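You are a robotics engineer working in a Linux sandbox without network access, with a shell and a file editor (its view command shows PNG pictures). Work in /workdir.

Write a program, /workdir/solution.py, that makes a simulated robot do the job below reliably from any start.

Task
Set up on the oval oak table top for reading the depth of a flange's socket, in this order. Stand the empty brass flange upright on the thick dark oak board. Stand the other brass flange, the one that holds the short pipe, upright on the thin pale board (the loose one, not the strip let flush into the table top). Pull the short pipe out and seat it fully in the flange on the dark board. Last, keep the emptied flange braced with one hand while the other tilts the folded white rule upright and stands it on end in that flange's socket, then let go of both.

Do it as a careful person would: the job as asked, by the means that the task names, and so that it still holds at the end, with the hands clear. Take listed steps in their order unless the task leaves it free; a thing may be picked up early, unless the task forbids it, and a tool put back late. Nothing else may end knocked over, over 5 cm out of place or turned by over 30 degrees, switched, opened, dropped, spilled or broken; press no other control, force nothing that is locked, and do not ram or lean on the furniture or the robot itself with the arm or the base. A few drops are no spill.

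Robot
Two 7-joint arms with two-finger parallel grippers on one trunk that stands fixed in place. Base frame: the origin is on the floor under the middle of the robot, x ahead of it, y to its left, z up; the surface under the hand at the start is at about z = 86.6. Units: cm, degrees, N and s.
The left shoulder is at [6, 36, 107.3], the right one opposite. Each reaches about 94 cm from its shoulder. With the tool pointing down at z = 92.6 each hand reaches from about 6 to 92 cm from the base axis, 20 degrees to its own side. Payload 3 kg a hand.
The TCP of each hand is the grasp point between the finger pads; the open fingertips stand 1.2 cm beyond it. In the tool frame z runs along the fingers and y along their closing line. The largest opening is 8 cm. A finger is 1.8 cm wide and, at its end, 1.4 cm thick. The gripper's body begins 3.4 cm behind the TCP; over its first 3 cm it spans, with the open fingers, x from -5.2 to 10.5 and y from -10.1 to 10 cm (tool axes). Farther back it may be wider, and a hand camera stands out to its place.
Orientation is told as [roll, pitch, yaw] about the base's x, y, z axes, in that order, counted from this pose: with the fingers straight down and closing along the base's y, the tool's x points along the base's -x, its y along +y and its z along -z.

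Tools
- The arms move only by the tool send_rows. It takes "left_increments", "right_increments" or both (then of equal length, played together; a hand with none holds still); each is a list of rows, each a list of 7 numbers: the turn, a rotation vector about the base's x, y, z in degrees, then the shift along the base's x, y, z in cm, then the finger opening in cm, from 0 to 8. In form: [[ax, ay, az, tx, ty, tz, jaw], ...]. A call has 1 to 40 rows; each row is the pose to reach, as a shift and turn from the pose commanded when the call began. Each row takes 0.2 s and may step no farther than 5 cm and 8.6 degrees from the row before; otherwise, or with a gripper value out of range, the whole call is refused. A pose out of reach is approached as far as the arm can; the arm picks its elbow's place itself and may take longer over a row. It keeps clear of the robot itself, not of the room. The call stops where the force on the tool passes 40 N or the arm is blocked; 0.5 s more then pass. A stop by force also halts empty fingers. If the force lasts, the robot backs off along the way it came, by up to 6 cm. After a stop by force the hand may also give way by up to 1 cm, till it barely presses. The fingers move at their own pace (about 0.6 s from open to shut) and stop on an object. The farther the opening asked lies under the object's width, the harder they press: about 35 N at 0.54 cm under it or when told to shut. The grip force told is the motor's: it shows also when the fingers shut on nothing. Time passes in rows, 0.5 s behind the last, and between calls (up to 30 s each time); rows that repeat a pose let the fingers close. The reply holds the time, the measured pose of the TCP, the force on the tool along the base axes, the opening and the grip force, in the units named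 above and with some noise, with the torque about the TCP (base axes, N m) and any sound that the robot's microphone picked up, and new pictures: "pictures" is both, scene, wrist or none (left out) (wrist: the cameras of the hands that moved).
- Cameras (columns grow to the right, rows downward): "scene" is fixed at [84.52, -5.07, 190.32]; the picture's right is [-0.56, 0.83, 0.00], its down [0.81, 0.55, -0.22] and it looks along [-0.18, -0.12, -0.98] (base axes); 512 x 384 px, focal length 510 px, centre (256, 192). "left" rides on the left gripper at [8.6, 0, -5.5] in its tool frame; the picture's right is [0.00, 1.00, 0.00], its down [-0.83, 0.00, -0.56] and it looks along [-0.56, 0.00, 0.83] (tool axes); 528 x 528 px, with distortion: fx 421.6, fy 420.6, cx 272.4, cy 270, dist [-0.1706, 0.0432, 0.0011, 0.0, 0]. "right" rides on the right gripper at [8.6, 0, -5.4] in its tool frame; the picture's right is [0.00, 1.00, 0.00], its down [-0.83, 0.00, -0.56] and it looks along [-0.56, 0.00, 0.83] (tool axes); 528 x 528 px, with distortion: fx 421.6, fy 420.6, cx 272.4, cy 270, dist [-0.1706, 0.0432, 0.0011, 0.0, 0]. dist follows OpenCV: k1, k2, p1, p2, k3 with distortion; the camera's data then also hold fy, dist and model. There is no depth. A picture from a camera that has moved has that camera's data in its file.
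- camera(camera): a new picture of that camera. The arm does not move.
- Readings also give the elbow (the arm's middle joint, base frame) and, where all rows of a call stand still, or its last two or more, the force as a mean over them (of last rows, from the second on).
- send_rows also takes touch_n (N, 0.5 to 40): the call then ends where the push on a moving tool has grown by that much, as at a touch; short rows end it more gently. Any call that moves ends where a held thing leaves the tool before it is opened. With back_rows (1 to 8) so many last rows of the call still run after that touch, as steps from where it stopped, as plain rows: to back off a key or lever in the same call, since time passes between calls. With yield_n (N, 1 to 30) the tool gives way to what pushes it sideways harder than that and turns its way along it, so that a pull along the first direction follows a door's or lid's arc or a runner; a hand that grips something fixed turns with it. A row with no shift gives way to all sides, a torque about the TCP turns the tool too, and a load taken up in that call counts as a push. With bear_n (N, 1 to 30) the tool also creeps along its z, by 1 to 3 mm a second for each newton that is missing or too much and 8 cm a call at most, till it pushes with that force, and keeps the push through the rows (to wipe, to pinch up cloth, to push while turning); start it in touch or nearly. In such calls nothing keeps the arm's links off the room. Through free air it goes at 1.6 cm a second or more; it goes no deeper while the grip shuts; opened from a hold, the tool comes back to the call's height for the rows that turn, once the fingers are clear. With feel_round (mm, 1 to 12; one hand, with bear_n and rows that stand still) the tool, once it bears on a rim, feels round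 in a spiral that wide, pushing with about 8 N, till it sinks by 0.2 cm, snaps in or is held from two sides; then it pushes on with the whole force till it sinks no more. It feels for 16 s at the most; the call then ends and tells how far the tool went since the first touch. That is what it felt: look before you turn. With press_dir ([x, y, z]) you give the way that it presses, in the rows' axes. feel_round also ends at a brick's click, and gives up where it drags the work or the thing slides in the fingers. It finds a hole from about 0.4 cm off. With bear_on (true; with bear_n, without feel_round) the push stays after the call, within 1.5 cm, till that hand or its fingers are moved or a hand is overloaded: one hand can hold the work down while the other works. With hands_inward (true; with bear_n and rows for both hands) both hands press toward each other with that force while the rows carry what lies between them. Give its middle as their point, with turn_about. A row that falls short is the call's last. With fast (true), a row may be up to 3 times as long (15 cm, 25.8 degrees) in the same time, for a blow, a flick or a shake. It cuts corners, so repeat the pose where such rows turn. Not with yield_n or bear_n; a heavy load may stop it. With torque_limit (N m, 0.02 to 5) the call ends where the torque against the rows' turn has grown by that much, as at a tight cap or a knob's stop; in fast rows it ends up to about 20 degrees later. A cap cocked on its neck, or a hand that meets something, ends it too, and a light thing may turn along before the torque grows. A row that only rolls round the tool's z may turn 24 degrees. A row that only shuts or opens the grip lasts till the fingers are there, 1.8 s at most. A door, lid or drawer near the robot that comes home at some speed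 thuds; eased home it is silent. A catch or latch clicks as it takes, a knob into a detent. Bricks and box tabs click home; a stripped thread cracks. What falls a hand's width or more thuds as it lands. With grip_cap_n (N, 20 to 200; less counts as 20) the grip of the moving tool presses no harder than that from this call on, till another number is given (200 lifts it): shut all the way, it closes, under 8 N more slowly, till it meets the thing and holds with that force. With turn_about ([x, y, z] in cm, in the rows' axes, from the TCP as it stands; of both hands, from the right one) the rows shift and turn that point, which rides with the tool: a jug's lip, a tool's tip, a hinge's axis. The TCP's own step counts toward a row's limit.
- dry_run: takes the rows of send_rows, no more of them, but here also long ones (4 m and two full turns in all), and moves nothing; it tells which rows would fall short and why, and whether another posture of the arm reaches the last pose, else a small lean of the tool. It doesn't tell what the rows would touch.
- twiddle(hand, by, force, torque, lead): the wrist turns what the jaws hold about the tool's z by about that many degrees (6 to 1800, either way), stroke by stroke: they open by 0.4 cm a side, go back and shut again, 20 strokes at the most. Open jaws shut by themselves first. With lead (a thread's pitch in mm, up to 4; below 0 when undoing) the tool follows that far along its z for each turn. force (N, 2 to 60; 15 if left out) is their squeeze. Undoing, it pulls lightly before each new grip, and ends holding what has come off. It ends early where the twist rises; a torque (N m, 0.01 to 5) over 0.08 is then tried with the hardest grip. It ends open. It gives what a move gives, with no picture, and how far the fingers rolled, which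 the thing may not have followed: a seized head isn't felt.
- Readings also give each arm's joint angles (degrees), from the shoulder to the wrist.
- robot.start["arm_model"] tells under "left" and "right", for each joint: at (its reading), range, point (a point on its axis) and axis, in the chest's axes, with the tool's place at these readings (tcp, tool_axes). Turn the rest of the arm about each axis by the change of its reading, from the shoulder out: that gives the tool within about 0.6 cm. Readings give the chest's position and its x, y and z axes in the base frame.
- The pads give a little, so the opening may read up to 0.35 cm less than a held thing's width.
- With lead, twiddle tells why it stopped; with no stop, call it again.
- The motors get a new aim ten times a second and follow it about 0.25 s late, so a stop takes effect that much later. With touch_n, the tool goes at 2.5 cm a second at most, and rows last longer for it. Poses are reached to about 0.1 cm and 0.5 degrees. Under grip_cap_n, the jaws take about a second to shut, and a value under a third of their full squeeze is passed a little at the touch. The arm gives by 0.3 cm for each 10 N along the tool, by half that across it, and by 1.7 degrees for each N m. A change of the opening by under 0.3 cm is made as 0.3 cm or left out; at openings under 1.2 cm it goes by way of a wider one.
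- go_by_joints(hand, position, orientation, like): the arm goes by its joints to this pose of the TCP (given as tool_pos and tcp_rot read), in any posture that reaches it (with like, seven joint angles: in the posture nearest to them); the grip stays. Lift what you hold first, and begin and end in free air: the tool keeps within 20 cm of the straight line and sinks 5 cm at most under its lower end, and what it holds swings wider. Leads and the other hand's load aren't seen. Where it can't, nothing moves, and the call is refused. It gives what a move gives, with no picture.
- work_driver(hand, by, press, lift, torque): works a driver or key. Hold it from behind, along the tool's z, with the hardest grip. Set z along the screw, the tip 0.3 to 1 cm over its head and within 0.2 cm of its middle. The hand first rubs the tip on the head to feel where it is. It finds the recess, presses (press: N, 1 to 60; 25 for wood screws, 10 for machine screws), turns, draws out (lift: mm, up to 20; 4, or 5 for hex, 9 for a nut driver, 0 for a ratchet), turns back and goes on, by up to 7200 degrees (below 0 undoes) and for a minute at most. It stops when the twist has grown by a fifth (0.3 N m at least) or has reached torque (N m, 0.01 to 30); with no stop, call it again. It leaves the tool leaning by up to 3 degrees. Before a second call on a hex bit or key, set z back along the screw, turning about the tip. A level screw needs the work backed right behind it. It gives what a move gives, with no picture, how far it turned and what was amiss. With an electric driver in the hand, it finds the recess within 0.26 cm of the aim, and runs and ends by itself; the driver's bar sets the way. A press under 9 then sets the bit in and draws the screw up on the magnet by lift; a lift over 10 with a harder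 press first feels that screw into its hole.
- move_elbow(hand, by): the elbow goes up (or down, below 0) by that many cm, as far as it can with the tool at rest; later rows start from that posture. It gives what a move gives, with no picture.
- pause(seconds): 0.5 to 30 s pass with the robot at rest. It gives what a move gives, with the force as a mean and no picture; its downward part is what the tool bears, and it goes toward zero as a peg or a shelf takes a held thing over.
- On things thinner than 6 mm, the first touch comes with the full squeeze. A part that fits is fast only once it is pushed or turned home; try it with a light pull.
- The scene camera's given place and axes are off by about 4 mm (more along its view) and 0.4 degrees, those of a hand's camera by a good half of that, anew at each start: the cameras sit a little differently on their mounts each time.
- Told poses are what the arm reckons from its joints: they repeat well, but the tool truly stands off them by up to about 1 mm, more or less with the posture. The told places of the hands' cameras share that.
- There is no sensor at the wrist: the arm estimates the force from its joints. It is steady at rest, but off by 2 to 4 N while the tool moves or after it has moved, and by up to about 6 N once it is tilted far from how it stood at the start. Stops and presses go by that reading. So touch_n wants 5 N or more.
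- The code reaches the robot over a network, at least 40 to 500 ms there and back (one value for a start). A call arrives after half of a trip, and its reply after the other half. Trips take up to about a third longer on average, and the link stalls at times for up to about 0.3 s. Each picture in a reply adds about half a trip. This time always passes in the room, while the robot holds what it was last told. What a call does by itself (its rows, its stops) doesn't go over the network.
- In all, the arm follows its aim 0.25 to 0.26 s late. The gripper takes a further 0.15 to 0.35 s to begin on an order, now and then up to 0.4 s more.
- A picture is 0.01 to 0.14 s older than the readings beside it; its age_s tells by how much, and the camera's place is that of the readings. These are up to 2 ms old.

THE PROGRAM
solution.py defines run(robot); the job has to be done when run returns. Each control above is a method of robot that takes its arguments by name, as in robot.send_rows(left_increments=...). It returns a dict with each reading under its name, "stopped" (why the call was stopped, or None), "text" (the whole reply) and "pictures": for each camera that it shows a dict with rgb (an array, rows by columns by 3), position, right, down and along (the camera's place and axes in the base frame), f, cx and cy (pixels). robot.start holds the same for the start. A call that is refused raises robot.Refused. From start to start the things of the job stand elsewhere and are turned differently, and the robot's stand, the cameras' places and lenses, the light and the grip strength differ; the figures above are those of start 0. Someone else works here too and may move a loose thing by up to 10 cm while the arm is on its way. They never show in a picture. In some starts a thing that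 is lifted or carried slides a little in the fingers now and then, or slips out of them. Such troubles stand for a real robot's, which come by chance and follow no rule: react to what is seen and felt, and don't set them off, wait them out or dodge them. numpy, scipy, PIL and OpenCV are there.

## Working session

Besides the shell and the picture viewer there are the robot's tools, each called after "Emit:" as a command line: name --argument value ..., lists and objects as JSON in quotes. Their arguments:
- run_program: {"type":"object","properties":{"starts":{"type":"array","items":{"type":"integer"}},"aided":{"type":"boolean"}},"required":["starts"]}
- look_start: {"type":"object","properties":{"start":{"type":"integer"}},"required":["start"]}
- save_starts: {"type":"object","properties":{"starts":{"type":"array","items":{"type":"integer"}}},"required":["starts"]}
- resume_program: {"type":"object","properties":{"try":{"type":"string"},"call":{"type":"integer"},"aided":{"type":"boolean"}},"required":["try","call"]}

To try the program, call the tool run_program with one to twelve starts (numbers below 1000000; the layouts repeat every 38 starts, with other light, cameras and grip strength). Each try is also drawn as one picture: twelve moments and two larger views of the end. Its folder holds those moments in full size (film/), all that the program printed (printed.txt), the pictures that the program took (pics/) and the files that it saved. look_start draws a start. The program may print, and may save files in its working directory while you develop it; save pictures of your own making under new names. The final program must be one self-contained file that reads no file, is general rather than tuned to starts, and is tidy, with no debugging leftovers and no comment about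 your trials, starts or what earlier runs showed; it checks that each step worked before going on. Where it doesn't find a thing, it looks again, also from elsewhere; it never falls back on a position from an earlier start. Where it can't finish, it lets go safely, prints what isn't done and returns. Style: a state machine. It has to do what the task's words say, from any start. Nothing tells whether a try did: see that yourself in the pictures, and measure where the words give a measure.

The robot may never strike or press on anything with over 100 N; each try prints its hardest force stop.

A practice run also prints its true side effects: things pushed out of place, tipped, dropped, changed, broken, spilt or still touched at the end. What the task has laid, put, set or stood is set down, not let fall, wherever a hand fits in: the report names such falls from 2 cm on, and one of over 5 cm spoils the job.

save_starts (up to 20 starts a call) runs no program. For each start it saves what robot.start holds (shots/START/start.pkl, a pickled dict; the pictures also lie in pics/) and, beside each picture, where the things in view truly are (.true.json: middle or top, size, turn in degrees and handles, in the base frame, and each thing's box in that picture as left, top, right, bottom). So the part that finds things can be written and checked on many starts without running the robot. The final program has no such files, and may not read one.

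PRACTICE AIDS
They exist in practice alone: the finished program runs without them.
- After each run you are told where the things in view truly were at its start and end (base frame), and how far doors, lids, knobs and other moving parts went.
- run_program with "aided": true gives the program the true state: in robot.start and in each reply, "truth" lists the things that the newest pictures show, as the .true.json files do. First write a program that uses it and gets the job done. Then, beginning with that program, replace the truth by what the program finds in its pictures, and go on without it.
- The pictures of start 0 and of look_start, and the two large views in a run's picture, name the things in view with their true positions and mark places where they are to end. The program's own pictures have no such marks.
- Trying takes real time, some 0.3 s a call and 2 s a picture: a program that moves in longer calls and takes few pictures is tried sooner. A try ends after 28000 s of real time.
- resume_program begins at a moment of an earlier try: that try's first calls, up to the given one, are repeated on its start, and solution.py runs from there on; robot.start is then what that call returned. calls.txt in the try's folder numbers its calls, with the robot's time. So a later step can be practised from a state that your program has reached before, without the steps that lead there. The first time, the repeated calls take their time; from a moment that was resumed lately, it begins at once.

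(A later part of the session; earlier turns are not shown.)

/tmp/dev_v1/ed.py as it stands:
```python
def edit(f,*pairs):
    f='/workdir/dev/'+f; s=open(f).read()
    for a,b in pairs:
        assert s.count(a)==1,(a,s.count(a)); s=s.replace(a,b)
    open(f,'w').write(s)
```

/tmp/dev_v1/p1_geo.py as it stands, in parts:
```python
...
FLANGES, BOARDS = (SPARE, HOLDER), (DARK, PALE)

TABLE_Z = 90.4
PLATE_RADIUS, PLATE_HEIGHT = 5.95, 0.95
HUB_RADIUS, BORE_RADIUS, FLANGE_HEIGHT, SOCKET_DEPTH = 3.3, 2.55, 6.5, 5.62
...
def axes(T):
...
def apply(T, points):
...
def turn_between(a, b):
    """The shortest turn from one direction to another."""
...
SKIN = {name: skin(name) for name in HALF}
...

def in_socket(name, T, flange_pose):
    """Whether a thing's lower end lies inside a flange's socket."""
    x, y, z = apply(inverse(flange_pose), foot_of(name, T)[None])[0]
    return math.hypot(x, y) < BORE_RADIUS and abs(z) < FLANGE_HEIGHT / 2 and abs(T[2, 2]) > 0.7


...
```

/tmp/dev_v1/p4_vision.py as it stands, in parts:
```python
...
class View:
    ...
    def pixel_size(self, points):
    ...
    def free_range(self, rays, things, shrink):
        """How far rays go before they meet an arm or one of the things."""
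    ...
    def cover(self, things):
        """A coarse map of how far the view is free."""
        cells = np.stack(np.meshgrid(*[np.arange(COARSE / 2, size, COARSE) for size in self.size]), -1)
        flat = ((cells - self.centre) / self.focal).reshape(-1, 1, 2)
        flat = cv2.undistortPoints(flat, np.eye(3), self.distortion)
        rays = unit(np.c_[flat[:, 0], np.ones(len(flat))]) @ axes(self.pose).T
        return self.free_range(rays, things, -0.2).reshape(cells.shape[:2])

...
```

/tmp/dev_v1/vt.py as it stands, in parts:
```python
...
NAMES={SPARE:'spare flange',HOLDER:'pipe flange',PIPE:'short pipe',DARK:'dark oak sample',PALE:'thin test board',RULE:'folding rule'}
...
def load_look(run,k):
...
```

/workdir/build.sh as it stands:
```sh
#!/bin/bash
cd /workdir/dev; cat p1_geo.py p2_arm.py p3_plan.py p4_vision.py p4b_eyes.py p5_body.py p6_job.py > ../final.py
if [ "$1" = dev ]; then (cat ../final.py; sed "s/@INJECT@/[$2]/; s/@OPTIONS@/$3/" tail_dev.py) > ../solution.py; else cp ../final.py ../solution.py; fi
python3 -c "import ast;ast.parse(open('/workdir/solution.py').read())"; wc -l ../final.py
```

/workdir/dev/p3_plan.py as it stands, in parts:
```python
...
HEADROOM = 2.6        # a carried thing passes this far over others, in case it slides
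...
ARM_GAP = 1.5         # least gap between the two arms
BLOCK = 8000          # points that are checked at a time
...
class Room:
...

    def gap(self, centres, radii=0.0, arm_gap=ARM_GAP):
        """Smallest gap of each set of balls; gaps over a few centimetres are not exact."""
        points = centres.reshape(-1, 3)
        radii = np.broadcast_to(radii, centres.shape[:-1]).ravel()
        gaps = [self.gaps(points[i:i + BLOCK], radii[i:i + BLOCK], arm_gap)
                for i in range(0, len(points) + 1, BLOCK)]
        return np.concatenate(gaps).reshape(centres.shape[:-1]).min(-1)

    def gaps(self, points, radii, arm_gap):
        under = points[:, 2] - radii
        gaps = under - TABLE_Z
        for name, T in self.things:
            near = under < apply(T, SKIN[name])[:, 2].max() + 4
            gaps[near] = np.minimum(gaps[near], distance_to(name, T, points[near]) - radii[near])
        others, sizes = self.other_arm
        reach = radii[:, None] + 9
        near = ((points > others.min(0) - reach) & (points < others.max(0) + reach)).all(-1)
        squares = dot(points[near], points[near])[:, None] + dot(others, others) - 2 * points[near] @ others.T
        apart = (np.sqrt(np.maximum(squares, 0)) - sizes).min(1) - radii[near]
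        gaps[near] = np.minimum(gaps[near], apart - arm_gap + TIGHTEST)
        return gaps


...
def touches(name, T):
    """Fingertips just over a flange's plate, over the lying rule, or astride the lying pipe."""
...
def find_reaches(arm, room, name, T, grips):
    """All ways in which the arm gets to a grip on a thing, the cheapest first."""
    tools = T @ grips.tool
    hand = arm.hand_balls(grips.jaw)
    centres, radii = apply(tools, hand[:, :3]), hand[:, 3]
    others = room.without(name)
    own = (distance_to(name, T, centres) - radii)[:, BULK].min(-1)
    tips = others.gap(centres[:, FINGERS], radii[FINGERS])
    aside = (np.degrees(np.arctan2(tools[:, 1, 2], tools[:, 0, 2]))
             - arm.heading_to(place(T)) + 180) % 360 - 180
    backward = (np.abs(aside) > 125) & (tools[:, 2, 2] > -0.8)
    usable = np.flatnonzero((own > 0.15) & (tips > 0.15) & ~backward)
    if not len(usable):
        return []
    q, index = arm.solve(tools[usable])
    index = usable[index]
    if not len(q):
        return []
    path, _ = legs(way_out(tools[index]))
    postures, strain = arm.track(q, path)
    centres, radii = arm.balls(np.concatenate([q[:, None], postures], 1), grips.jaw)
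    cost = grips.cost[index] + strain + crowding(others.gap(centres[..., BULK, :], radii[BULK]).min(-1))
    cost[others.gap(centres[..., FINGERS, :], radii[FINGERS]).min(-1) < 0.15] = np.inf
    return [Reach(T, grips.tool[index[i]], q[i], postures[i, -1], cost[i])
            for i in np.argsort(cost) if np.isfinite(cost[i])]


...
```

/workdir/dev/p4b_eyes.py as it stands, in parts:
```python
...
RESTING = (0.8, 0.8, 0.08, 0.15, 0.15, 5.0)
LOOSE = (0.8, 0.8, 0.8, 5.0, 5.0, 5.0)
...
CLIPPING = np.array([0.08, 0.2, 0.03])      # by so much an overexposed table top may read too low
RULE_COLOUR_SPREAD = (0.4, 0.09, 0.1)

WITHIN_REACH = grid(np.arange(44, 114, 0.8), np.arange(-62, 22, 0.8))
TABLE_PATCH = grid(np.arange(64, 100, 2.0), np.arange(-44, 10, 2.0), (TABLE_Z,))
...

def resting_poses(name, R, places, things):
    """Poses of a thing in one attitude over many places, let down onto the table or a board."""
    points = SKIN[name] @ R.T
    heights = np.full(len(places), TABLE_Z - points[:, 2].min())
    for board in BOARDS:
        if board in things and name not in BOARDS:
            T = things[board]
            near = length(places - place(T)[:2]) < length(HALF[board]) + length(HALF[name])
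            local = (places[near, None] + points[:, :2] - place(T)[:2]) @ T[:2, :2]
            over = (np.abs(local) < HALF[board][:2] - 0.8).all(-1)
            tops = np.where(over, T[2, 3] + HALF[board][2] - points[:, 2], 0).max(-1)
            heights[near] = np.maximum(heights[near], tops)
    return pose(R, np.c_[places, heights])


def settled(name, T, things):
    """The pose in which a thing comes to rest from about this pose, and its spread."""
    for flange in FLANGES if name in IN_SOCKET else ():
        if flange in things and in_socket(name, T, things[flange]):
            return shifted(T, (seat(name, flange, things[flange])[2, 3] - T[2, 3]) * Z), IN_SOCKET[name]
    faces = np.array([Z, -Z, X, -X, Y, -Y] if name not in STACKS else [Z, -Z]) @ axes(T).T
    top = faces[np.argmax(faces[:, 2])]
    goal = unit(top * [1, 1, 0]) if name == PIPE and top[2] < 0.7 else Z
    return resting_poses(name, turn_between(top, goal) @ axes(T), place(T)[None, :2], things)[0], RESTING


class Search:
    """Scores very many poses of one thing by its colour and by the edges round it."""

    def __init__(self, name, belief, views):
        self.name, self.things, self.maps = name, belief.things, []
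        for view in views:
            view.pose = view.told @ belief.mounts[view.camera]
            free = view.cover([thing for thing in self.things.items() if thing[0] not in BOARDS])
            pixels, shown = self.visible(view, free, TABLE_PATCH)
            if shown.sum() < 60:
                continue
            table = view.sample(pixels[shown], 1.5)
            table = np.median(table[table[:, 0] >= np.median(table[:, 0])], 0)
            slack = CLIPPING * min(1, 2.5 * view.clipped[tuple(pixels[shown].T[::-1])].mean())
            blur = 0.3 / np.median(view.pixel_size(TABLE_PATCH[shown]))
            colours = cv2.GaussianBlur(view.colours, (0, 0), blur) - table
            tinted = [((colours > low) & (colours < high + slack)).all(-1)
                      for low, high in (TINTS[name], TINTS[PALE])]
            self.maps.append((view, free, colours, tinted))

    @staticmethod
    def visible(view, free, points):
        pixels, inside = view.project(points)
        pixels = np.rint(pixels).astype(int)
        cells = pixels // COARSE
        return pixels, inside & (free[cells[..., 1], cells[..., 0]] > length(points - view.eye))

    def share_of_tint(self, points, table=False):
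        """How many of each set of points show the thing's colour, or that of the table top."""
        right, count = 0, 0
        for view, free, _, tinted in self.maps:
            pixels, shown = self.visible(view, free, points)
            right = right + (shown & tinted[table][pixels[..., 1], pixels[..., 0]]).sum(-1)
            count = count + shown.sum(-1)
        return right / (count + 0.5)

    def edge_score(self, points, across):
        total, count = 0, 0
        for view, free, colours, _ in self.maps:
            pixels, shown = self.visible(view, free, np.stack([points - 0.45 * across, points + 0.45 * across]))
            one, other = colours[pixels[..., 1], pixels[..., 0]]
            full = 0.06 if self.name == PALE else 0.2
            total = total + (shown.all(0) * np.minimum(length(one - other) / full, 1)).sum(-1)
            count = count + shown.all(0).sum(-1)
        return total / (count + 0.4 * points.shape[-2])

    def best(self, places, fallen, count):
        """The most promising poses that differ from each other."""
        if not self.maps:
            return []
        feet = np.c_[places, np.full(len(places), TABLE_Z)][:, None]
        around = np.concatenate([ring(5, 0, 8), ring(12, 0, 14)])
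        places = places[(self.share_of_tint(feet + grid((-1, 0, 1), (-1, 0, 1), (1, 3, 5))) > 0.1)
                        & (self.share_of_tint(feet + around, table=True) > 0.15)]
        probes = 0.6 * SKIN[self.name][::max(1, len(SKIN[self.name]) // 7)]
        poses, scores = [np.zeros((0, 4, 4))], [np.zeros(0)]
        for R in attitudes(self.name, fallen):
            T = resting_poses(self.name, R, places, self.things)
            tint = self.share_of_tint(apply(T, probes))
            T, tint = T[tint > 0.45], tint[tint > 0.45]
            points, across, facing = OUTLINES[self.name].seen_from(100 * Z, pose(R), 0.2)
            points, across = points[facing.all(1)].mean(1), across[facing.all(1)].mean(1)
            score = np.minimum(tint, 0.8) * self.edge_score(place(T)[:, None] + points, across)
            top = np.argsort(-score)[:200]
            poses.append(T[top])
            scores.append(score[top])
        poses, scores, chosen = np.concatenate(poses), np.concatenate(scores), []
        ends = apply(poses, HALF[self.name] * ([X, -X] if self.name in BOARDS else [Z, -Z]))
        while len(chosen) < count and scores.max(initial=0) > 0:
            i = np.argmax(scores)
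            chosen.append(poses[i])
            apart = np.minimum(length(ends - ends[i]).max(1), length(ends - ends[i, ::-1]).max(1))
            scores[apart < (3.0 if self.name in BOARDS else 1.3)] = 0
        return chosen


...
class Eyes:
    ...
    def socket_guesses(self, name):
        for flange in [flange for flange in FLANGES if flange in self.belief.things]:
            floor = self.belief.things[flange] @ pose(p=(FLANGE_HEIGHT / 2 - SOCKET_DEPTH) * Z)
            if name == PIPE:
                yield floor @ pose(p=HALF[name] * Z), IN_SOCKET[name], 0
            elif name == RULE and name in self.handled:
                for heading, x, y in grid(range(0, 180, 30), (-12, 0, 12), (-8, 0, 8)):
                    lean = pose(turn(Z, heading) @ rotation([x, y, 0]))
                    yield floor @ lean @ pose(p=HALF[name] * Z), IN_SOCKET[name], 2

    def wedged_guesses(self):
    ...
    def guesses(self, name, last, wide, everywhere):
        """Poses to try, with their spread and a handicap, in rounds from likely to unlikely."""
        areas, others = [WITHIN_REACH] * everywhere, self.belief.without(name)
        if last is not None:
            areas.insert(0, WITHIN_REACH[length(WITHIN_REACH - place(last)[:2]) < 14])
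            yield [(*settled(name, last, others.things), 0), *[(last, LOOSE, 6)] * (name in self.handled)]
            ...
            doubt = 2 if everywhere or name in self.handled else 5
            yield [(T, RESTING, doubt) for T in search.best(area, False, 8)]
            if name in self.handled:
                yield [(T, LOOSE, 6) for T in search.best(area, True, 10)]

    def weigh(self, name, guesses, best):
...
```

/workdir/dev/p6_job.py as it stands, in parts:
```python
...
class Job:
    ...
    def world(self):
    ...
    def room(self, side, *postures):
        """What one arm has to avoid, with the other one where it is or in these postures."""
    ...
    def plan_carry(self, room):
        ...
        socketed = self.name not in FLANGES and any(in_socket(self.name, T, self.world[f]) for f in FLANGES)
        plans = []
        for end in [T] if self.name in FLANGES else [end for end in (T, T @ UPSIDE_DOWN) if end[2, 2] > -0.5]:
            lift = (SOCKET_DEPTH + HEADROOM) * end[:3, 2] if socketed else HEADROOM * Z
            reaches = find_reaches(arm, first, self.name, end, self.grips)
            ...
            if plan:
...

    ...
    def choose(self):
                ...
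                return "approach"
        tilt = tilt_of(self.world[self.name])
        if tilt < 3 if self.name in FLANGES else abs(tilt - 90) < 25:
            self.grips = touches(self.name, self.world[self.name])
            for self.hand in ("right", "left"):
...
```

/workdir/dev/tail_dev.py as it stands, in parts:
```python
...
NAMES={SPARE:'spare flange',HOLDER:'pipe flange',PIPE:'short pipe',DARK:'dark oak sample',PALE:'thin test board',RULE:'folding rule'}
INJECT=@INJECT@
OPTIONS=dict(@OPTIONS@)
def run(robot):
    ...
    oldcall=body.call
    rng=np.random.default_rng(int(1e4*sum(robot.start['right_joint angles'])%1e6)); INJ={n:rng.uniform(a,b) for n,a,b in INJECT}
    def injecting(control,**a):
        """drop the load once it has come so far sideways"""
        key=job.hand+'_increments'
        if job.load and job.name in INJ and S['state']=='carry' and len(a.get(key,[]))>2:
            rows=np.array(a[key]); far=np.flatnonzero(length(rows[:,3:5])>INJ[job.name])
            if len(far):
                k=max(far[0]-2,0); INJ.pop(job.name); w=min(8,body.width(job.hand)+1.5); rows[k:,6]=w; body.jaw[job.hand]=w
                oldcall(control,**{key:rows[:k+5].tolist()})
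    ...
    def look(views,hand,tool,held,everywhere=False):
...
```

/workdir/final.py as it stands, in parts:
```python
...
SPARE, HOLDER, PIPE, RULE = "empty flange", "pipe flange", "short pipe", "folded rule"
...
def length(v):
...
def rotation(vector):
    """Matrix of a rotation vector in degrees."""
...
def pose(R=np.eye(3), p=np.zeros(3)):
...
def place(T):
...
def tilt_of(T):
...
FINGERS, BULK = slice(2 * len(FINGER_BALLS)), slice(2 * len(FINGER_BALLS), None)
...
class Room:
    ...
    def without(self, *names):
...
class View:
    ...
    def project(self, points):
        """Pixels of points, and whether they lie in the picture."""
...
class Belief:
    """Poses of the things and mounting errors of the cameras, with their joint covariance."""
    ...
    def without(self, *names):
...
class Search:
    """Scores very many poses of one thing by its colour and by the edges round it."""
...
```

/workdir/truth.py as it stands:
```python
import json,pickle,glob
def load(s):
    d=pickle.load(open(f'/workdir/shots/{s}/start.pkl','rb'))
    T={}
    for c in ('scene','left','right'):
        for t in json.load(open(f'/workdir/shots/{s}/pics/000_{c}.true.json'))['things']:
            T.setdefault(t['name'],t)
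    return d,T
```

View /workdir/view/look.png

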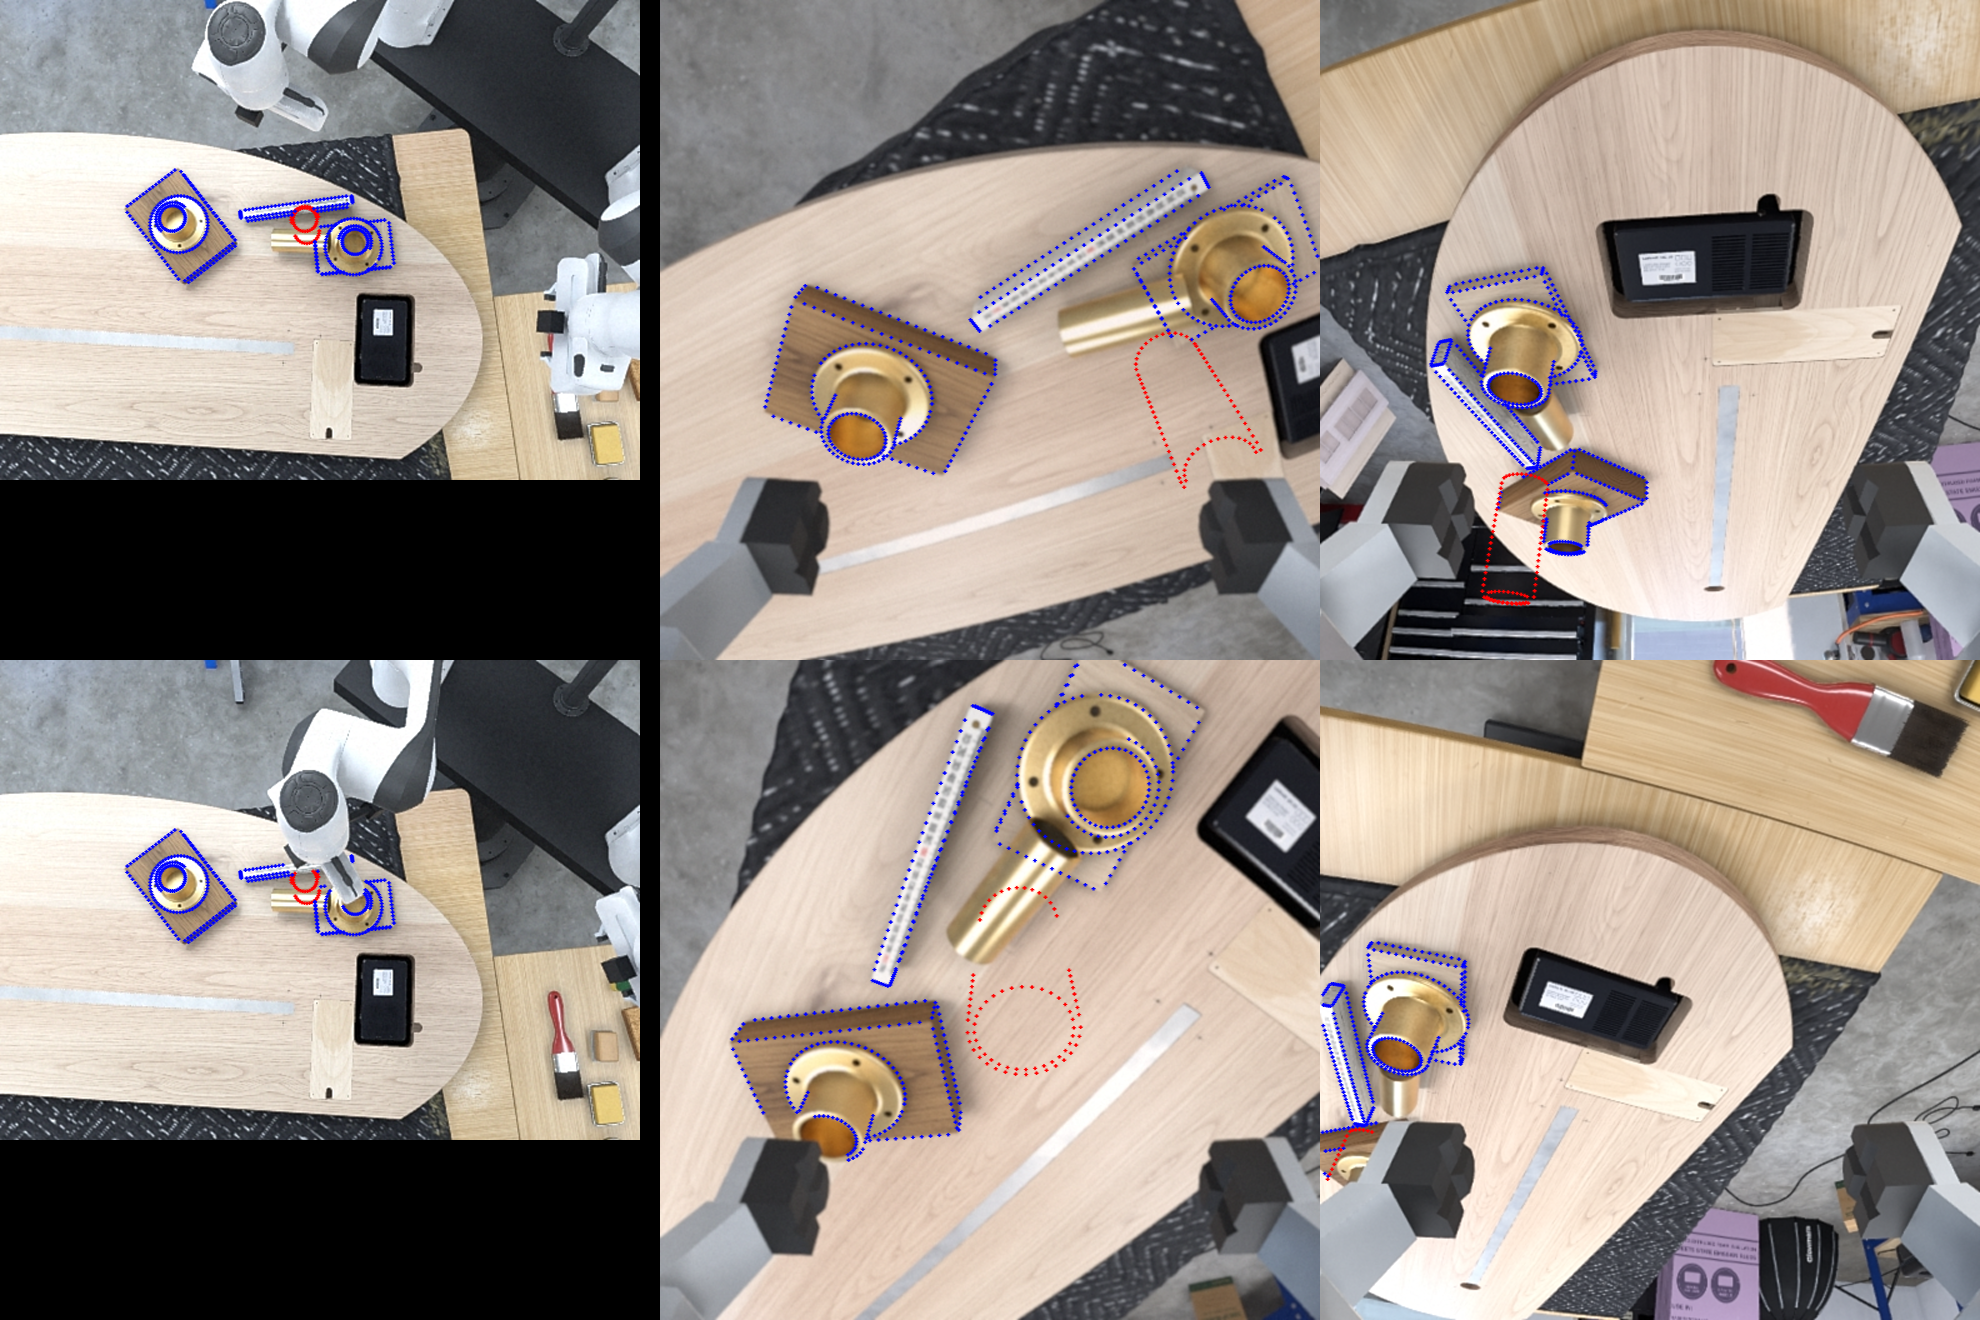

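```bash
cd /workdir; export OMP_NUM_THREADS=1 OPENBLAS_NUM_THREADS=1; cat > dev/t29.py <<'E'
"""debug find_again: t29.py run k NAME"""
exec(open('/workdir/dev/vt.py').read())
run,k=sys.argv[1],int(sys.argv[2]); name={'S':SPARE,'H':HOLDER,'P':PIPE,'R':RULE}[sys.argv[3]]
rec,pics,views,e=load_look(run,k); t=rec['truth'][NAMES[name]]; c=np.array(t['centre']); print(t['centre'],t['yaw'],t['tilt'])
old=e.weigh
def weigh(n,guesses,best):
    guesses=list(guesses)
    if n==name:
        rows=[]
        for g in guesses:
            f,r=old(n,[g],None); T=f.belief.things[n]
            rows.append((r,'   guess e%.1f tilt %.0f -> e%.2f tilt %.0f  %d/%d rank %.1f'%(length(place(g[0])-c),tilt_of(g[0]),length(place(T)-c),tilt_of(T),sum(f.matches),len(f.matches),r)))
        print('round of',len(guesses)); [print(s) for r,s in sorted(rows,reverse=True)[:5]]
    return old(n,guesses,best)
e.weigh=weigh
t0=time.time(); e.look(views,rec['hand'],rec['tool'],rec['held'],rec['state']=='survey'); print('result',name in e.belief.things and length(place(e.belief.things[name])-c),e.unsettled,time.time()-t0)
E
python3 dev/t29.py 033_start419 17 P; python3 dev/t29.py 033_start418 22 P
```

```text
[66.9, -17.5, 93.9] -150.0 102
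round of 2
   guess e15.3 tilt 0 -> e15.59 tilt 6  16/51 rank -12.9
   guess e3.7 tilt 0 -> e3.71 tilt 0  10/66 rank -19.7
round of 2
   guess e11.7 tilt 0 -> e11.69 tilt 0  15/51 rank -7.9
   guess e26.6 tilt 0 -> e26.58 tilt 0  9/39 rank -8.6
round of 102
   guess e13.8 tilt 14 -> e14.06 tilt 13  29/54 rank -0.3
   guess e14.1 tilt 22 -> e13.96 tilt 24  28/53 rank -0.9
   guess e30.1 tilt 22 -> e29.82 tilt 22  25/50 rank -2.5
   guess e12.9 tilt 14 -> e13.61 tilt 15  20/41 rank -3.4
   guess e27.2 tilt 7 -> e27.25 tilt 8  22/46 rank -3.7
round of 8
   guess e9.4 tilt 90 -> e9.64 tilt 90  20/54 rank -6.3
   guess e9.1 tilt 90 -> e9.07 tilt 90  13/39 rank -6.6
   guess e8.6 tilt 90 -> e8.39 tilt 90  13/42 rank -7.9
   guess e13.4 tilt 90 -> e13.32 tilt 90  13/47 rank -10.2
   guess e9.1 tilt 90 -> e8.87 tilt 90  10/41 rank -10.4
round of 10
   guess e12.7 tilt 81 -> e12.51 tilt 79  19/43 rank -6.4
   guess e9.4 tilt 81 -> e9.65 tilt 82  21/49 rank -7.1
   guess e9.4 tilt 81 -> e9.65 tilt 79  22/58 rank -10.1
   guess e9.5 tilt 70 -> e9.38 tilt 68  16/45 rank -10.2
   guess e9.3 tilt 70 -> e9.31 tilt 70  19/55 rank -11.8
round of 8
   guess e9.4 tilt 90 -> e9.64 tilt 90  20/54 rank -6.3
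   guess e9.1 tilt 90 -> e9.07 tilt 90  13/39 rank -6.6
   guess e8.6 tilt 90 -> e8.39 tilt 90  13/42 rank -7.9
   guess e13.4 tilt 90 -> e13.32 tilt 90  13/47 rank -10.2
   guess e9.1 tilt 90 -> e8.87 tilt 90  10/41 rank -10.4
round of 10
   guess e12.7 tilt 81 -> e12.51 tilt 79  19/43 rank -6.4
   guess e9.4 tilt 81 -> e9.65 tilt 82  21/49 rank -7.1
   guess e9.4 tilt 81 -> e9.65 tilt 79  22/58 rank -10.1
   guess e9.5 tilt 70 -> e9.38 tilt 68  16/45 rank -10.2
   guess e9.3 tilt 70 -> e9.31 tilt 70  19/55 rank -11.8
result 15.332004967528272 {'short pipe'} 9.639011144638062
[67.9, -17.9, 93.8] -142.0 101
round of 2
   guess e15.3 tilt 0 -> e15.05 tilt 2  17/57 rank -14.7
   guess e2.6 tilt 0 -> e2.64 tilt 0  9/65 rank -20.2
round of 2
   guess e12.6 tilt 0 -> e12.60 tilt 0  14/51 rank -8.9
   guess e22.5 tilt 0 -> e22.45 tilt 0  7/46 rank -13.7
round of 102
   guess e14.7 tilt 22 -> e14.72 tilt 21  26/55 rank -3.8
   guess e15.2 tilt 32 -> e15.19 tilt 29  20/46 rank -5.7
   guess e13.8 tilt 22 -> e14.19 tilt 23  24/55 rank -5.8
   guess e14.7 tilt 32 -> e14.54 tilt 35  23/54 rank -6.3
   guess e13.9 tilt 7 -> e13.50 tilt 10  20/48 rank -6.6
round of 8
   guess e9.5 tilt 90 -> e9.74 tilt 90  15/42 rank -5.9
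   guess e10.1 tilt 90 -> e10.10 tilt 90  15/48 rank -8.6
   guess e10.0 tilt 90 -> e10.32 tilt 90  15/50 rank -9.5
   guess e11.3 tilt 90 -> e10.86 tilt 90  14/51 rank -10.9
   guess e10.0 tilt 90 -> e10.50 tilt 90  10/47 rank -13.2
round of 10
   guess e10.6 tilt 81 -> e10.25 tilt 78  20/52 rank -9.4
   guess e11.3 tilt 81 -> e11.50 tilt 84  20/56 rank -11.2
   guess e10.6 tilt 70 -> e11.05 tilt 73  22/62 rank -11.9
   guess e10.7 tilt 81 -> e10.57 tilt 81  16/49 rank -12.1
   guess e10.1 tilt 70 -> e10.39 tilt 70  20/60 rank -13.0
round of 8
   guess e20.1 tilt 90 -> e20.17 tilt 90  23/54 rank -3.3
   guess e19.4 tilt 90 -> e19.62 tilt 90  21/54 rank -5.3
   guess e18.5 tilt 90 -> e18.64 tilt 90  22/58 rank -6.1
   guess e10.1 tilt 90 -> e10.10 tilt 90  15/48 rank -8.6
   guess e18.6 tilt 90 -> e18.90 tilt 90  17/55 rank -9.8
round of 10
   guess e10.6 tilt 81 -> e10.25 tilt 78  20/52 rank -9.4
   guess e19.3 tilt 70 -> e19.40 tilt 71  17/49 rank -11.1
   guess e11.3 tilt 81 -> e11.50 tilt 84  20/56 rank -11.2
   guess e10.6 tilt 70 -> e11.05 tilt 73  22/62 rank -11.9
   guess e18.7 tilt 70 -> e18.85 tilt 75  14/47 rank -13.2
result 15.290833726273004 {'short pipe'} 13.065511465072632
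```

```bash
cd /workdir; export OMP_NUM_THREADS=1 OPENBLAS_NUM_THREADS=1; cat > /tmp/x.py <<'E'
exec(open('/workdir/dev/vt.py').read())
rows=[]
for run,k in (('033_start419',17),('033_start418',22)):
    rec,pics,views,e=load_look(run,k); e.belief=Belief(dict(rec['after']),rec['mounts'],e.belief.covariance)
    s=Search(PIPE,e.belief.without(PIPE),views); c=np.array(rec['truth']['short pipe']['centre']); ims=[]
    for view,free,colours,tinted in s.maps:
        px,_=view.project(c); x,y=px.astype(int); r=70
        im=pics[view.camera]['rgb'][...,::-1].copy(); m=im.copy(); m[tinted[0]]=(0,0,255)
        for i in (im,m): ims.append(cv2.resize(np.pad(i,((r,r),(r,r),(0,0)))[y:y+2*r,x:x+2*r],(320,320)))
        print(view.camera,colours[y-8:y+9:2,x].T)
    rows.append(np.concatenate(ims,1))
cv2.imwrite('/workdir/view/look.png',np.concatenate(rows,0))
E
python3 /tmp/x.py
```

```text
scene [[-0.28 -0.2   0.03  0.1  -0.07  0.    0.01 -0.23 -0.29]
 [ 0.16  0.13 -0.05 -0.1   0.02  0.    0.01  0.26  0.33]
 [ 0.1   0.1   0.03  0.01  0.07  0.08  0.05  0.11  0.12]]
right [[-0.3  -0.17 -0.02  0.11  0.17  0.18  0.14  0.04 -0.08]
 [ 0.2   0.15  0.06 -0.04 -0.11 -0.11 -0.07  0.03  0.13]
 [ 0.14  0.12  0.09  0.04  0.01  0.01  0.03  0.07  0.11]]
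left [[-0.79 -0.71 -0.51 -0.27 -0.12 -0.02  0.05  0.08  0.06]
 [ 0.25  0.29  0.26  0.16  0.08  0.02 -0.04 -0.08 -0.08]
 [ 0.07  0.08  0.1   0.1   0.09  0.09  0.07  0.06  0.06]]
scene [[-0.28 -0.09  0.09  0.08 -0.06 -0.07  0.06 -0.01 -0.21]
 [ 0.19  0.04 -0.1  -0.1   0.03  0.05 -0.05  0.02  0.25]
 [ 0.13  0.08  0.03  0.04  0.09  0.1   0.07  0.08  0.13]]
right [[-0.25 -0.16 -0.01  0.13  0.22  0.24  0.2   0.1  -0.05]
 [ 0.26  0.2   0.1  -0.01 -0.09 -0.12 -0.08  0.02  0.13]
 [ 0.17  0.15  0.12  0.07  0.03  0.02  0.04  0.08  0.12]]
left [[-0.73 -0.56 -0.4  -0.29 -0.22 -0.15 -0.07 -0.    0.02]
 [ 0.37  0.31  0.24  0.17  0.1   0.03 -0.03 -0.08 -0.1 ]
 [ 0.09  0.1   0.1   0.11  0.1   0.1   0.1   0.1   0.1 ]]
```

View /workdir/view/look.png

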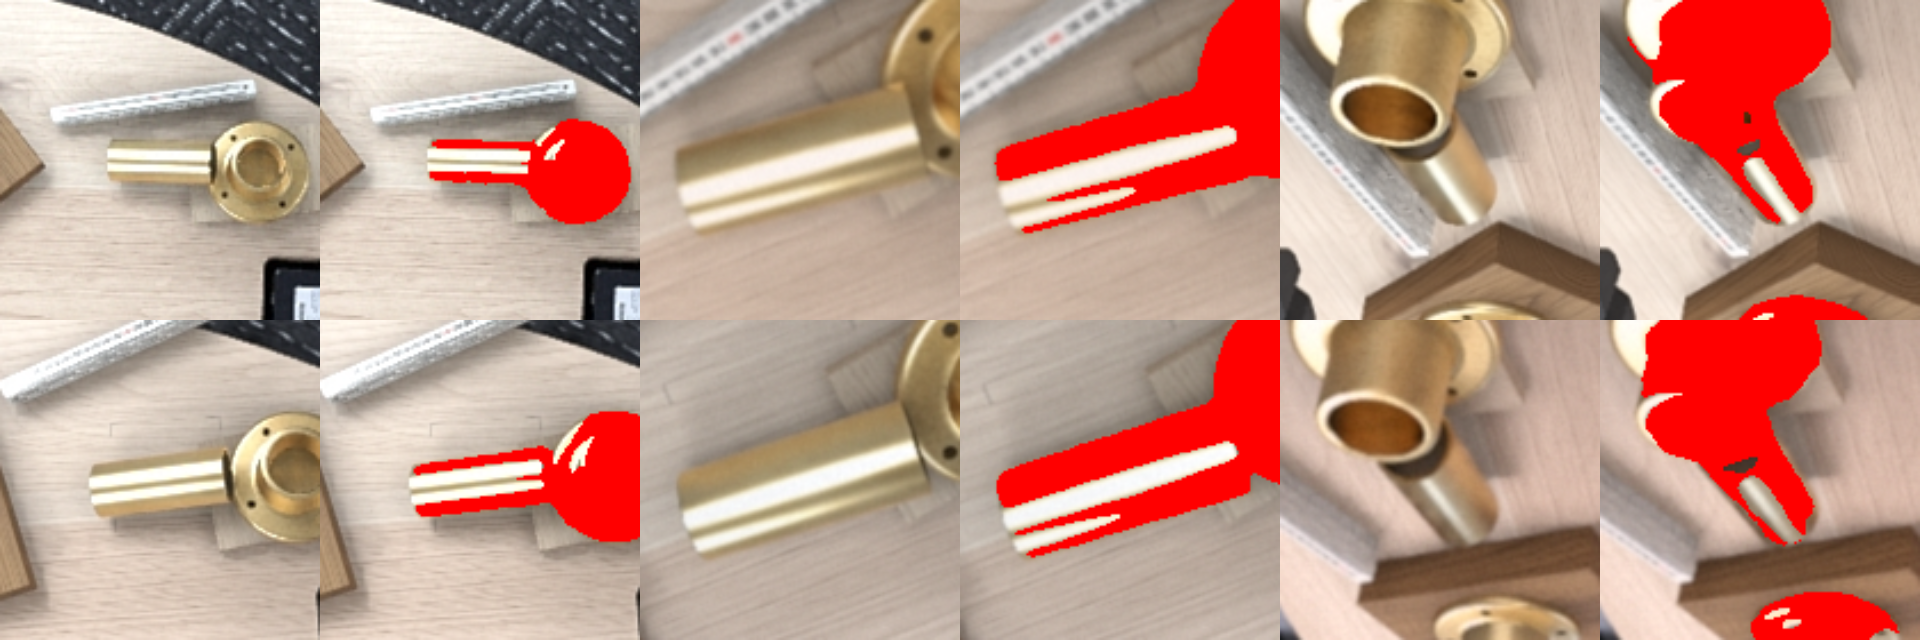

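```bash
cd /workdir; export OMP_NUM_THREADS=1 OPENBLAS_NUM_THREADS=1; cp -r dev /tmp/dev_v2; python3 - <<'E'
exec(open('/workdir/dev/ed.py').read())
edit('p1_geo.py',
('TABLE_Z = 90.4\n','TABLE_Z, BENCH_Z = 90.4, 86.6      # the oak top, and the covered bench on which it lies\n'),
('''def in_socket(name''','''def floor_under(name, T):
    """Height of what bears a thing: the table top, or the bench if it has fallen over the edge."""
    return BENCH_Z if apply(T, SKIN[name])[:, 2].min() < (TABLE_Z + BENCH_Z) / 2 else TABLE_Z


def in_socket(name'''))
edit('p3_plan.py',
('def gap(self, centres, radii=0.0, arm_gap=ARM_GAP):','def gap(self, centres, radii=0.0, arm_gap=ARM_GAP, floor=TABLE_Z):'),
('radii[i:i + BLOCK], arm_gap)','radii[i:i + BLOCK], arm_gap, floor)'),
('def gaps(self, points, radii, arm_gap):','def gaps(self, points, radii, arm_gap, floor):'),
('gaps = under - TABLE_Z','gaps = under - floor'),
('''    others = room.without(name)
    own =''','''    others, floor = room.without(name), floor_under(name, T)
    own ='''),
('tips = others.gap(centres[:, FINGERS], radii[FINGERS])','tips = others.gap(centres[:, FINGERS], radii[FINGERS], floor=floor)'),
('others.gap(centres[..., FINGERS, :], radii[FINGERS]).min','others.gap(centres[..., FINGERS, :], radii[FINGERS], floor=floor).min'))
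edit('p4_vision.py',
('''        """A coarse map of how far the view is free."""''','''        """A coarse map of where an arm or one of the things shows."""'''),
('return self.free_range(rays, things, -0.2).reshape(cells.shape[:2])','return np.isfinite(self.free_range(rays, things, -0.2)).reshape(cells.shape[:2])'))
edit('p4b_eyes.py',
('''RULE_COLOUR_SPREAD =''','''GLINT = 3.5           # width of the highlights that hide a lying pipe's colour
RULE_COLOUR_SPREAD ='''),
('np.arange(44, 114, 0.8)','np.arange(36, 114, 0.8)'),
('''def resting_poses(name, R, places, things):
    """Poses of a thing in one attitude over many places, let down onto the table or a board."""
    points = SKIN[name] @ R.T
    heights = np.full(len(places), TABLE_Z - points[:, 2].min())''','''def resting_poses(name, R, places, things, floor):
    """Poses of a thing in one attitude over many places, let down onto the floor or a board."""
    points = SKIN[name] @ R.T
    heights = np.full(len(places), floor - points[:, 2].min())'''),
('''    return resting_poses(name, turn_between(top, goal) @ axes(T), place(T)[None, :2], things)[0], RESTING''',
'''    R = turn_between(top, goal) @ axes(T)
    return resting_poses(name, R, place(T)[None, :2], things, floor_under(name, T))[0], RESTING'''),
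('''            free = view.cover([thing for thing in self.things.items() if thing[0] not in BOARDS])
            pixels, shown = self.visible(view, free, TABLE_PATCH)''','''            cover = view.cover([thing for thing in self.things.items() if thing[0] not in BOARDS])
            pixels, shown = self.visible(view, cover, TABLE_PATCH)'''),
('''            blur = 0.3 / np.median(view.pixel_size(TABLE_PATCH[shown]))
            colours = cv2.GaussianBlur(view.colours, (0, 0), blur) - table
''','''            pixel = np.median(view.pixel_size(TABLE_PATCH[shown]))
            colours = cv2.GaussianBlur(view.colours, (0, 0), 0.3 / pixel) - table
'''),
('''            self.maps.append((view, free, colours, tinted))

    @staticmethod
    def visible(view, free, points):''','''            if name == PIPE:
                disc = cv2.getStructuringElement(cv2.MORPH_ELLIPSE, (round(GLINT / pixel) | 1,) * 2)
                tinted[0] = cv2.morphologyEx(tinted[0].astype(np.uint8), cv2.MORPH_CLOSE, disc) > 0
            self.maps.append((view, cover, colours, tinted))

    @staticmethod
    def visible(view, cover, points):'''),
('inside & (free[cells[..., 1], cells[..., 0]] > length(points - view.eye))','inside & ~cover[cells[..., 1], cells[..., 0]]'),
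('''        for view, free, _, tinted in self.maps:
            pixels, shown = self.visible(view, free, points)''','''        for view, cover, _, tinted in self.maps:
            pixels, shown = self.visible(view, cover, points)'''),
('''        for view, free, colours, _ in self.maps:
            pixels, shown = self.visible(view, free, np''','''        for view, cover, colours, _ in self.maps:
            pixels, shown = self.visible(view, cover, np'''),
('def best(self, places, fallen, count):','def best(self, places, floor, fallen, count):'),
('np.full(len(places), TABLE_Z)][:, None]','np.full(len(places), floor)][:, None]'),
('T = resting_poses(self.name, R, places, self.things)','T = resting_poses(self.name, R, places, self.things, floor)'),
('''            yield [(T, RESTING, doubt) for T in search.best(area, False, 8)]
            if name in self.handled:
                yield [(T, LOOSE, 6) for T in search.best(area, True, 10)]
''','''            for floor in (TABLE_Z, BENCH_Z) if name in self.handled and name not in FLANGES else (TABLE_Z,):
                yield [(T, RESTING, doubt) for T in search.best(area, floor, False, 8)]
                if name in self.handled:
                    yield [(T, LOOSE, 6) for T in search.best(area, floor, True, 10)]
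'''))
edit('p6_job.py',
('''        plans = []
        for end''','''        plans, over_top = [], TABLE_Z - floor_under(self.name, T) + HEADROOM
        for end'''),
('if socketed else HEADROOM * Z','if socketed else over_top * Z'),
('''        tilt = tilt_of(self.world[self.name])
        if tilt < 3 if self.name in FLANGES else abs(tilt - 90) < 25:
            self.grips = touches(self.name, self.world[self.name])''','''        T = self.world[self.name]
        level = tilt_of(T) < 3 if self.name in FLANGES else abs(tilt_of(T) - 90) < 25
        if level and floor_under(self.name, T) == TABLE_Z:
            self.grips = touches(self.name, T)'''))
E
awk 'length>115{print FILENAME": "FNR}' dev/p*.py; python3 dev/t29.py 033_start419 17 P | tail -14; python3 dev/t29.py 033_start418 22 P | tail -8;  python3 dev/t29.py 033_start414 36 R | cut -c1-70 | awk '/round/{n=0} n++<3||/result/'; python3 dev/t29.py 033_start418 46 R| awk '/round/{n=0} n++<3||/result/'
```

```text
   guess e7.5 tilt 81 -> e7.82 tilt 82  18/54 rank -12.3
round of 8
   guess e3.3 tilt 90 -> e3.13 tilt 90  19/48 rank -4.6
   guess e2.1 tilt 90 -> e1.98 tilt 90  16/50 rank -8.5
   guess e4.0 tilt 90 -> e4.35 tilt 90  13/44 rank -8.8
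   guess e37.7 tilt 90 -> e37.56 tilt 90  9/36 rank -9.2
   guess e6.2 tilt 90 -> e6.87 tilt 90  13/46 rank -9.7
round of 10
   guess e1.1 tilt 81 -> e1.32 tilt 86  19/49 rank -9.1
   guess e6.8 tilt 81 -> e7.06 tilt 81  19/51 rank -9.9
   guess e7.5 tilt 81 -> e7.82 tilt 82  18/54 rank -12.3
   guess e5.6 tilt 81 -> e5.72 tilt 77  17/52 rank -12.4
   guess e2.4 tilt 81 -> e2.21 tilt 80  16/50 rank -12.5
result 15.332004967528272 {'short pipe'} 12.351523160934448
   guess e5.6 tilt 90 -> e5.54 tilt 90  11/48 rank -12.6
round of 10
   guess e1.2 tilt 81 -> e0.03 tilt 80  46/51 rank 17.1
   guess e1.0 tilt 81 -> e1.33 tilt 83  20/45 rank -6.2
   guess e2.1 tilt 58 -> e1.57 tilt 58  26/60 rank -7.0
   guess e1.2 tilt 81 -> e1.51 tilt 80  21/52 rank -8.4
   guess e0.9 tilt 81 -> e0.99 tilt 83  23/62 rank -10.9
result 0.06174319072220307 set() 8.840030908584595
[44.5, -8.3, 87.4] 116.0 90
round of 2
   guess e22.7 tilt 0 -> e22.64 tilt 0  11/31 rank -3.0
   guess e29.7 tilt 0 -> e28.95 tilt 2  16/37 rank -6.7
round of 108
   guess e46.7 tilt 12 -> e46.78 tilt 12  22/42 rank 1.1
   guess e22.9 tilt 8 -> e22.76 tilt 8  16/30 rank 0.5
round of 8
   guess e6.0 tilt 90 -> e6.34 tilt 90  44/77 rank 7.4
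   guess e7.6 tilt 90 -> e7.82 tilt 90  44/78 rank 6.9
round of 10
   guess e7.3 tilt 76 -> e7.11 tilt 80  44/80 rank 2.0
   guess e5.3 tilt 90 -> e4.38 tilt 88  42/77 rank 1.4
round of 8
   guess e5.0 tilt 90 -> e4.68 tilt 90  46/80 rank 8.0
   guess e11.0 tilt 90 -> e10.51 tilt 90  42/86 rank 1.3
round of 10
   guess e7.4 tilt 90 -> e7.14 tilt 90  60/83 rank 16.6
   guess e7.5 tilt 84 -> e7.21 tilt 89  59/83 rank 15.6
round of 8
   guess e5.6 tilt 90 -> e5.99 tilt 90  41/68 rank 8.4
   guess e6.1 tilt 90 -> e6.23 tilt 90  36/68 rank 3.4
round of 10
   guess e4.6 tilt 90 -> e3.81 tilt 92  47/74 rank 7.7
   guess e6.9 tilt 84 -> e7.30 tilt 84  46/73 rank 7.1
round of 8
   guess e2.0 tilt 90 -> e1.85 tilt 90  44/72 rank 9.6
   guess e3.3 tilt 90 -> e3.10 tilt 90  40/78 rank 2.9
round of 10
   guess e1.5 tilt 84 -> e0.13 tilt 89  67/75 rank 27.2
   guess e0.3 tilt 90 -> e0.08 tilt 89  67/75 rank 27.2
round of 18
   guess e1.2 tilt 90 -> e0.07 tilt 90  65/75 rank 30.0
   guess e0.1 tilt 90 -> e0.14 tilt 90  64/76 rank 29.8
result 0.07403652163873733 set() 50.084609270095825
[45.9, -22.0, 87.4] 122.0 90
round of 2
   guess e25.7 tilt 0 -> e25.55 tilt 0  9/28 rank -3.6
   guess e32.1 tilt 0 -> e32.02 tilt 2  14/36 rank -8.2
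round of 108
   guess e23.8 tilt 15 -> e24.24 tilt 13  12/23 rank -0.3
   guess e23.8 tilt 15 -> e24.07 tilt 13  12/23 rank -0.3
round of 8
   guess e16.7 tilt 90 -> e16.82 tilt 90  21/67 rank -11.2
   guess e17.8 tilt 90 -> e17.93 tilt 90  18/67 rank -14.2
round of 10
   guess e22.2 tilt 68 -> e21.98 tilt 70  27/71 rank -10.9
   guess e11.3 tilt 68 -> e11.11 tilt 68  23/64 rank -11.8
round of 8
   guess e6.9 tilt 90 -> e6.34 tilt 90  46/85 rank 5.8
   guess e10.1 tilt 90 -> e9.89 tilt 90  26/82 rank -12.9
round of 10
   guess e9.0 tilt 84 -> e8.87 tilt 82  29/78 rank -12.1
   guess e9.1 tilt 84 -> e9.30 tilt 82  32/86 rank -12.7
round of 8
   guess e4.9 tilt 90 -> e5.14 tilt 90  34/79 rank -3.6
   guess e4.7 tilt 90 -> e4.73 tilt 90  27/66 rank -4.7
round of 10
   guess e4.4 tilt 90 -> e3.82 tilt 89  41/69 rank 3.9
   guess e5.5 tilt 84 -> e5.94 tilt 84  36/77 rank -4.6
round of 8
   guess e2.6 tilt 90 -> e2.11 tilt 90  43/77 rank 6.4
   guess e1.2 tilt 90 -> e1.26 tilt 90  37/71 rank 3.1
round of 10
   guess e1.6 tilt 84 -> e0.07 tilt 90  72/77 rank 31.4
   guess e1.4 tilt 84 -> e0.07 tilt 90  72/77 rank 31.4
round of 18
   guess e0.1 tilt 90 -> e0.04 tilt 90  71/77 rank 36.4
   guess e0.5 tilt 90 -> e0.04 tilt 90  71/77 rank 35.9
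result 0.03804323644594345 set() 63.899609088897705
```

```bash
cd /workdir; export OMP_NUM_THREADS=1 OPENBLAS_NUM_THREADS=1; cat > /tmp/x.py <<'E'
exec(open('/workdir/dev/vt.py').read())
import cProfile,pstats
rec,pics,views,e=load_look('033_start418',46)
old=resting_poses; last=[0]
def resting_poses(name,R,places,*a):
    if len(places)!=last[0]: print(len(places),a[-1]); last[0]=len(places)
    return old(name,R,places,*a)
cProfile.run("e.look(views,rec['hand'],rec['tool'],rec['held'],True)",'/tmp/prof'); pstats.Stats('/tmp/prof').sort_stats('cumtime').print_stats(14)
E
python3 /tmp/x.py | cut -c1-120 | grep -v '^$'
```

```text
1 90.4
436 90.4
369 86.6
367 86.6
5404 90.4
5399 90.4
4727 86.6
4730 86.6
1 86.6
Fri Dec 25 16:36:37 2026    /tmp/prof
         6606007 function calls (6599176 primitive calls) in 63.335 seconds
   Ordered by: cumulative time
   List reduced from 509 to 14 due to restriction <14>
   ncalls  tottime  percall  cumtime  percall filename:lineno(function)
      4/1    0.000    0.000   63.335   63.335 {built-in method builtins.exec}
        1    0.000    0.000   63.335   63.335 <string>:1(<module>)
        1    0.001    0.001   63.335   63.335 <string>:351(look)
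        1    0.001    0.001   62.317   62.317 <string>:448(find_again)
       11    0.000    0.000   56.799    5.164 <string>:424(guesses)
        8    0.902    0.113   56.435    7.054 <string>:301(best)
     2208    9.881    0.004   34.801    0.016 <string>:291(edge_score)
    13302    3.091    0.000   33.234    0.002 <string>:275(visible)
    16539   22.638    0.001   30.306    0.002 <string>:132(project)
     2224    1.113    0.001   12.464    0.006 <string>:282(share_of_tint)
   167931    9.806    0.000    9.806    0.000 {method 'reduce' of 'numpy.ufunc' objects}
    41860    0.063    0.000    7.928    0.000 {method 'all' of 'numpy.ndarray' objects}
       12    0.003    0.000    6.478    0.540 <string>:184(best_fit)
```

```bash
cd /workdir; export OMP_NUM_THREADS=1 OPENBLAS_NUM_THREADS=1; python3 - <<'E'
exec(open('/workdir/dev/ed.py').read())
edit('p4b_eyes.py',
('''                yield [(T, RESTING, doubt) for T in search.best(area, floor, False, 8)]
                if name in self.handled:
                    yield [(T, LOOSE, 6) for T in search.best(area, floor, True, 10)]
''','''                usual = search.best(area, floor, False, 8)
                yield [(T, RESTING, doubt) for T in usual]
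                if name in self.handled:
                    fallen = search.best(area, floor, True, 10)
                    yield [(T, LOOSE, 6) for T in fallen]
                    yield [(T, LOOSE, 6) for T in scattered(usual[:2] + fallen[:3])]
'''),
('''class Search:''','''def scattered(poses):
    """More poses near these, since a fit may go astray from a guess that is a little off."""
    noise = np.random.default_rng(0).normal(size=(12, 6)) * LOOSE * 0.7
    return [pose(rotation(change[3:]) @ axes(T), place(T) + change[:3]) for T in poses for change in noise]


class Search:'''))
s=open('/workdir/dev/tail_dev.py').read()
s=s.replace("INJ={n:rng.uniform(a,b) for n,a,b in INJECT}","INJS=[(n,rng.uniform(a,b)) for n,a,b in INJECT]")
s=s.replace("        key=job.hand+'_increments'\n","        key=job.hand+'_increments'; INJ=dict(INJS[::-1])\n").replace("INJ.pop(job.name);","INJS.remove((job.name,INJ[job.name]));")
open('/workdir/dev/tail_dev.py','w').write(s)
E
for k in 17 18 19; do python3 dev/t29.py 033_start419 $k P | tail -7 | sed -n '1,3p;7p'; done; sed -i 's/@INJECT@/@INJECT@/' dev/tail_dev.py; ./build.sh dev "(PIPE,5,24),(RULE,2,20)" ""
```

```text
round of 60
   guess e7.8 tilt 83 -> e8.11 tilt 85  18/43 rank -7.4
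   guess e7.4 tilt 68 -> e7.91 tilt 65  19/48 rank -8.6
result 15.332004967528272 {'short pipe'} 24.588650941848755
round of 10
   guess e1.2 tilt 81 -> e0.08 tilt 78  54/58 rank 21.9
   guess e0.6 tilt 81 -> e0.67 tilt 86  29/49 rank 0.9
result 0.08200144459358082 set() 7.416751384735107
round of 60
   guess e6.4 tilt 83 -> e6.75 tilt 82  17/46 rank -9.7
   guess e7.1 tilt 93 -> e6.67 tilt 92  13/40 rank -11.0
result 15.333809860438086 {'short pipe'} 24.760123014450073
1955 ../final.py
```

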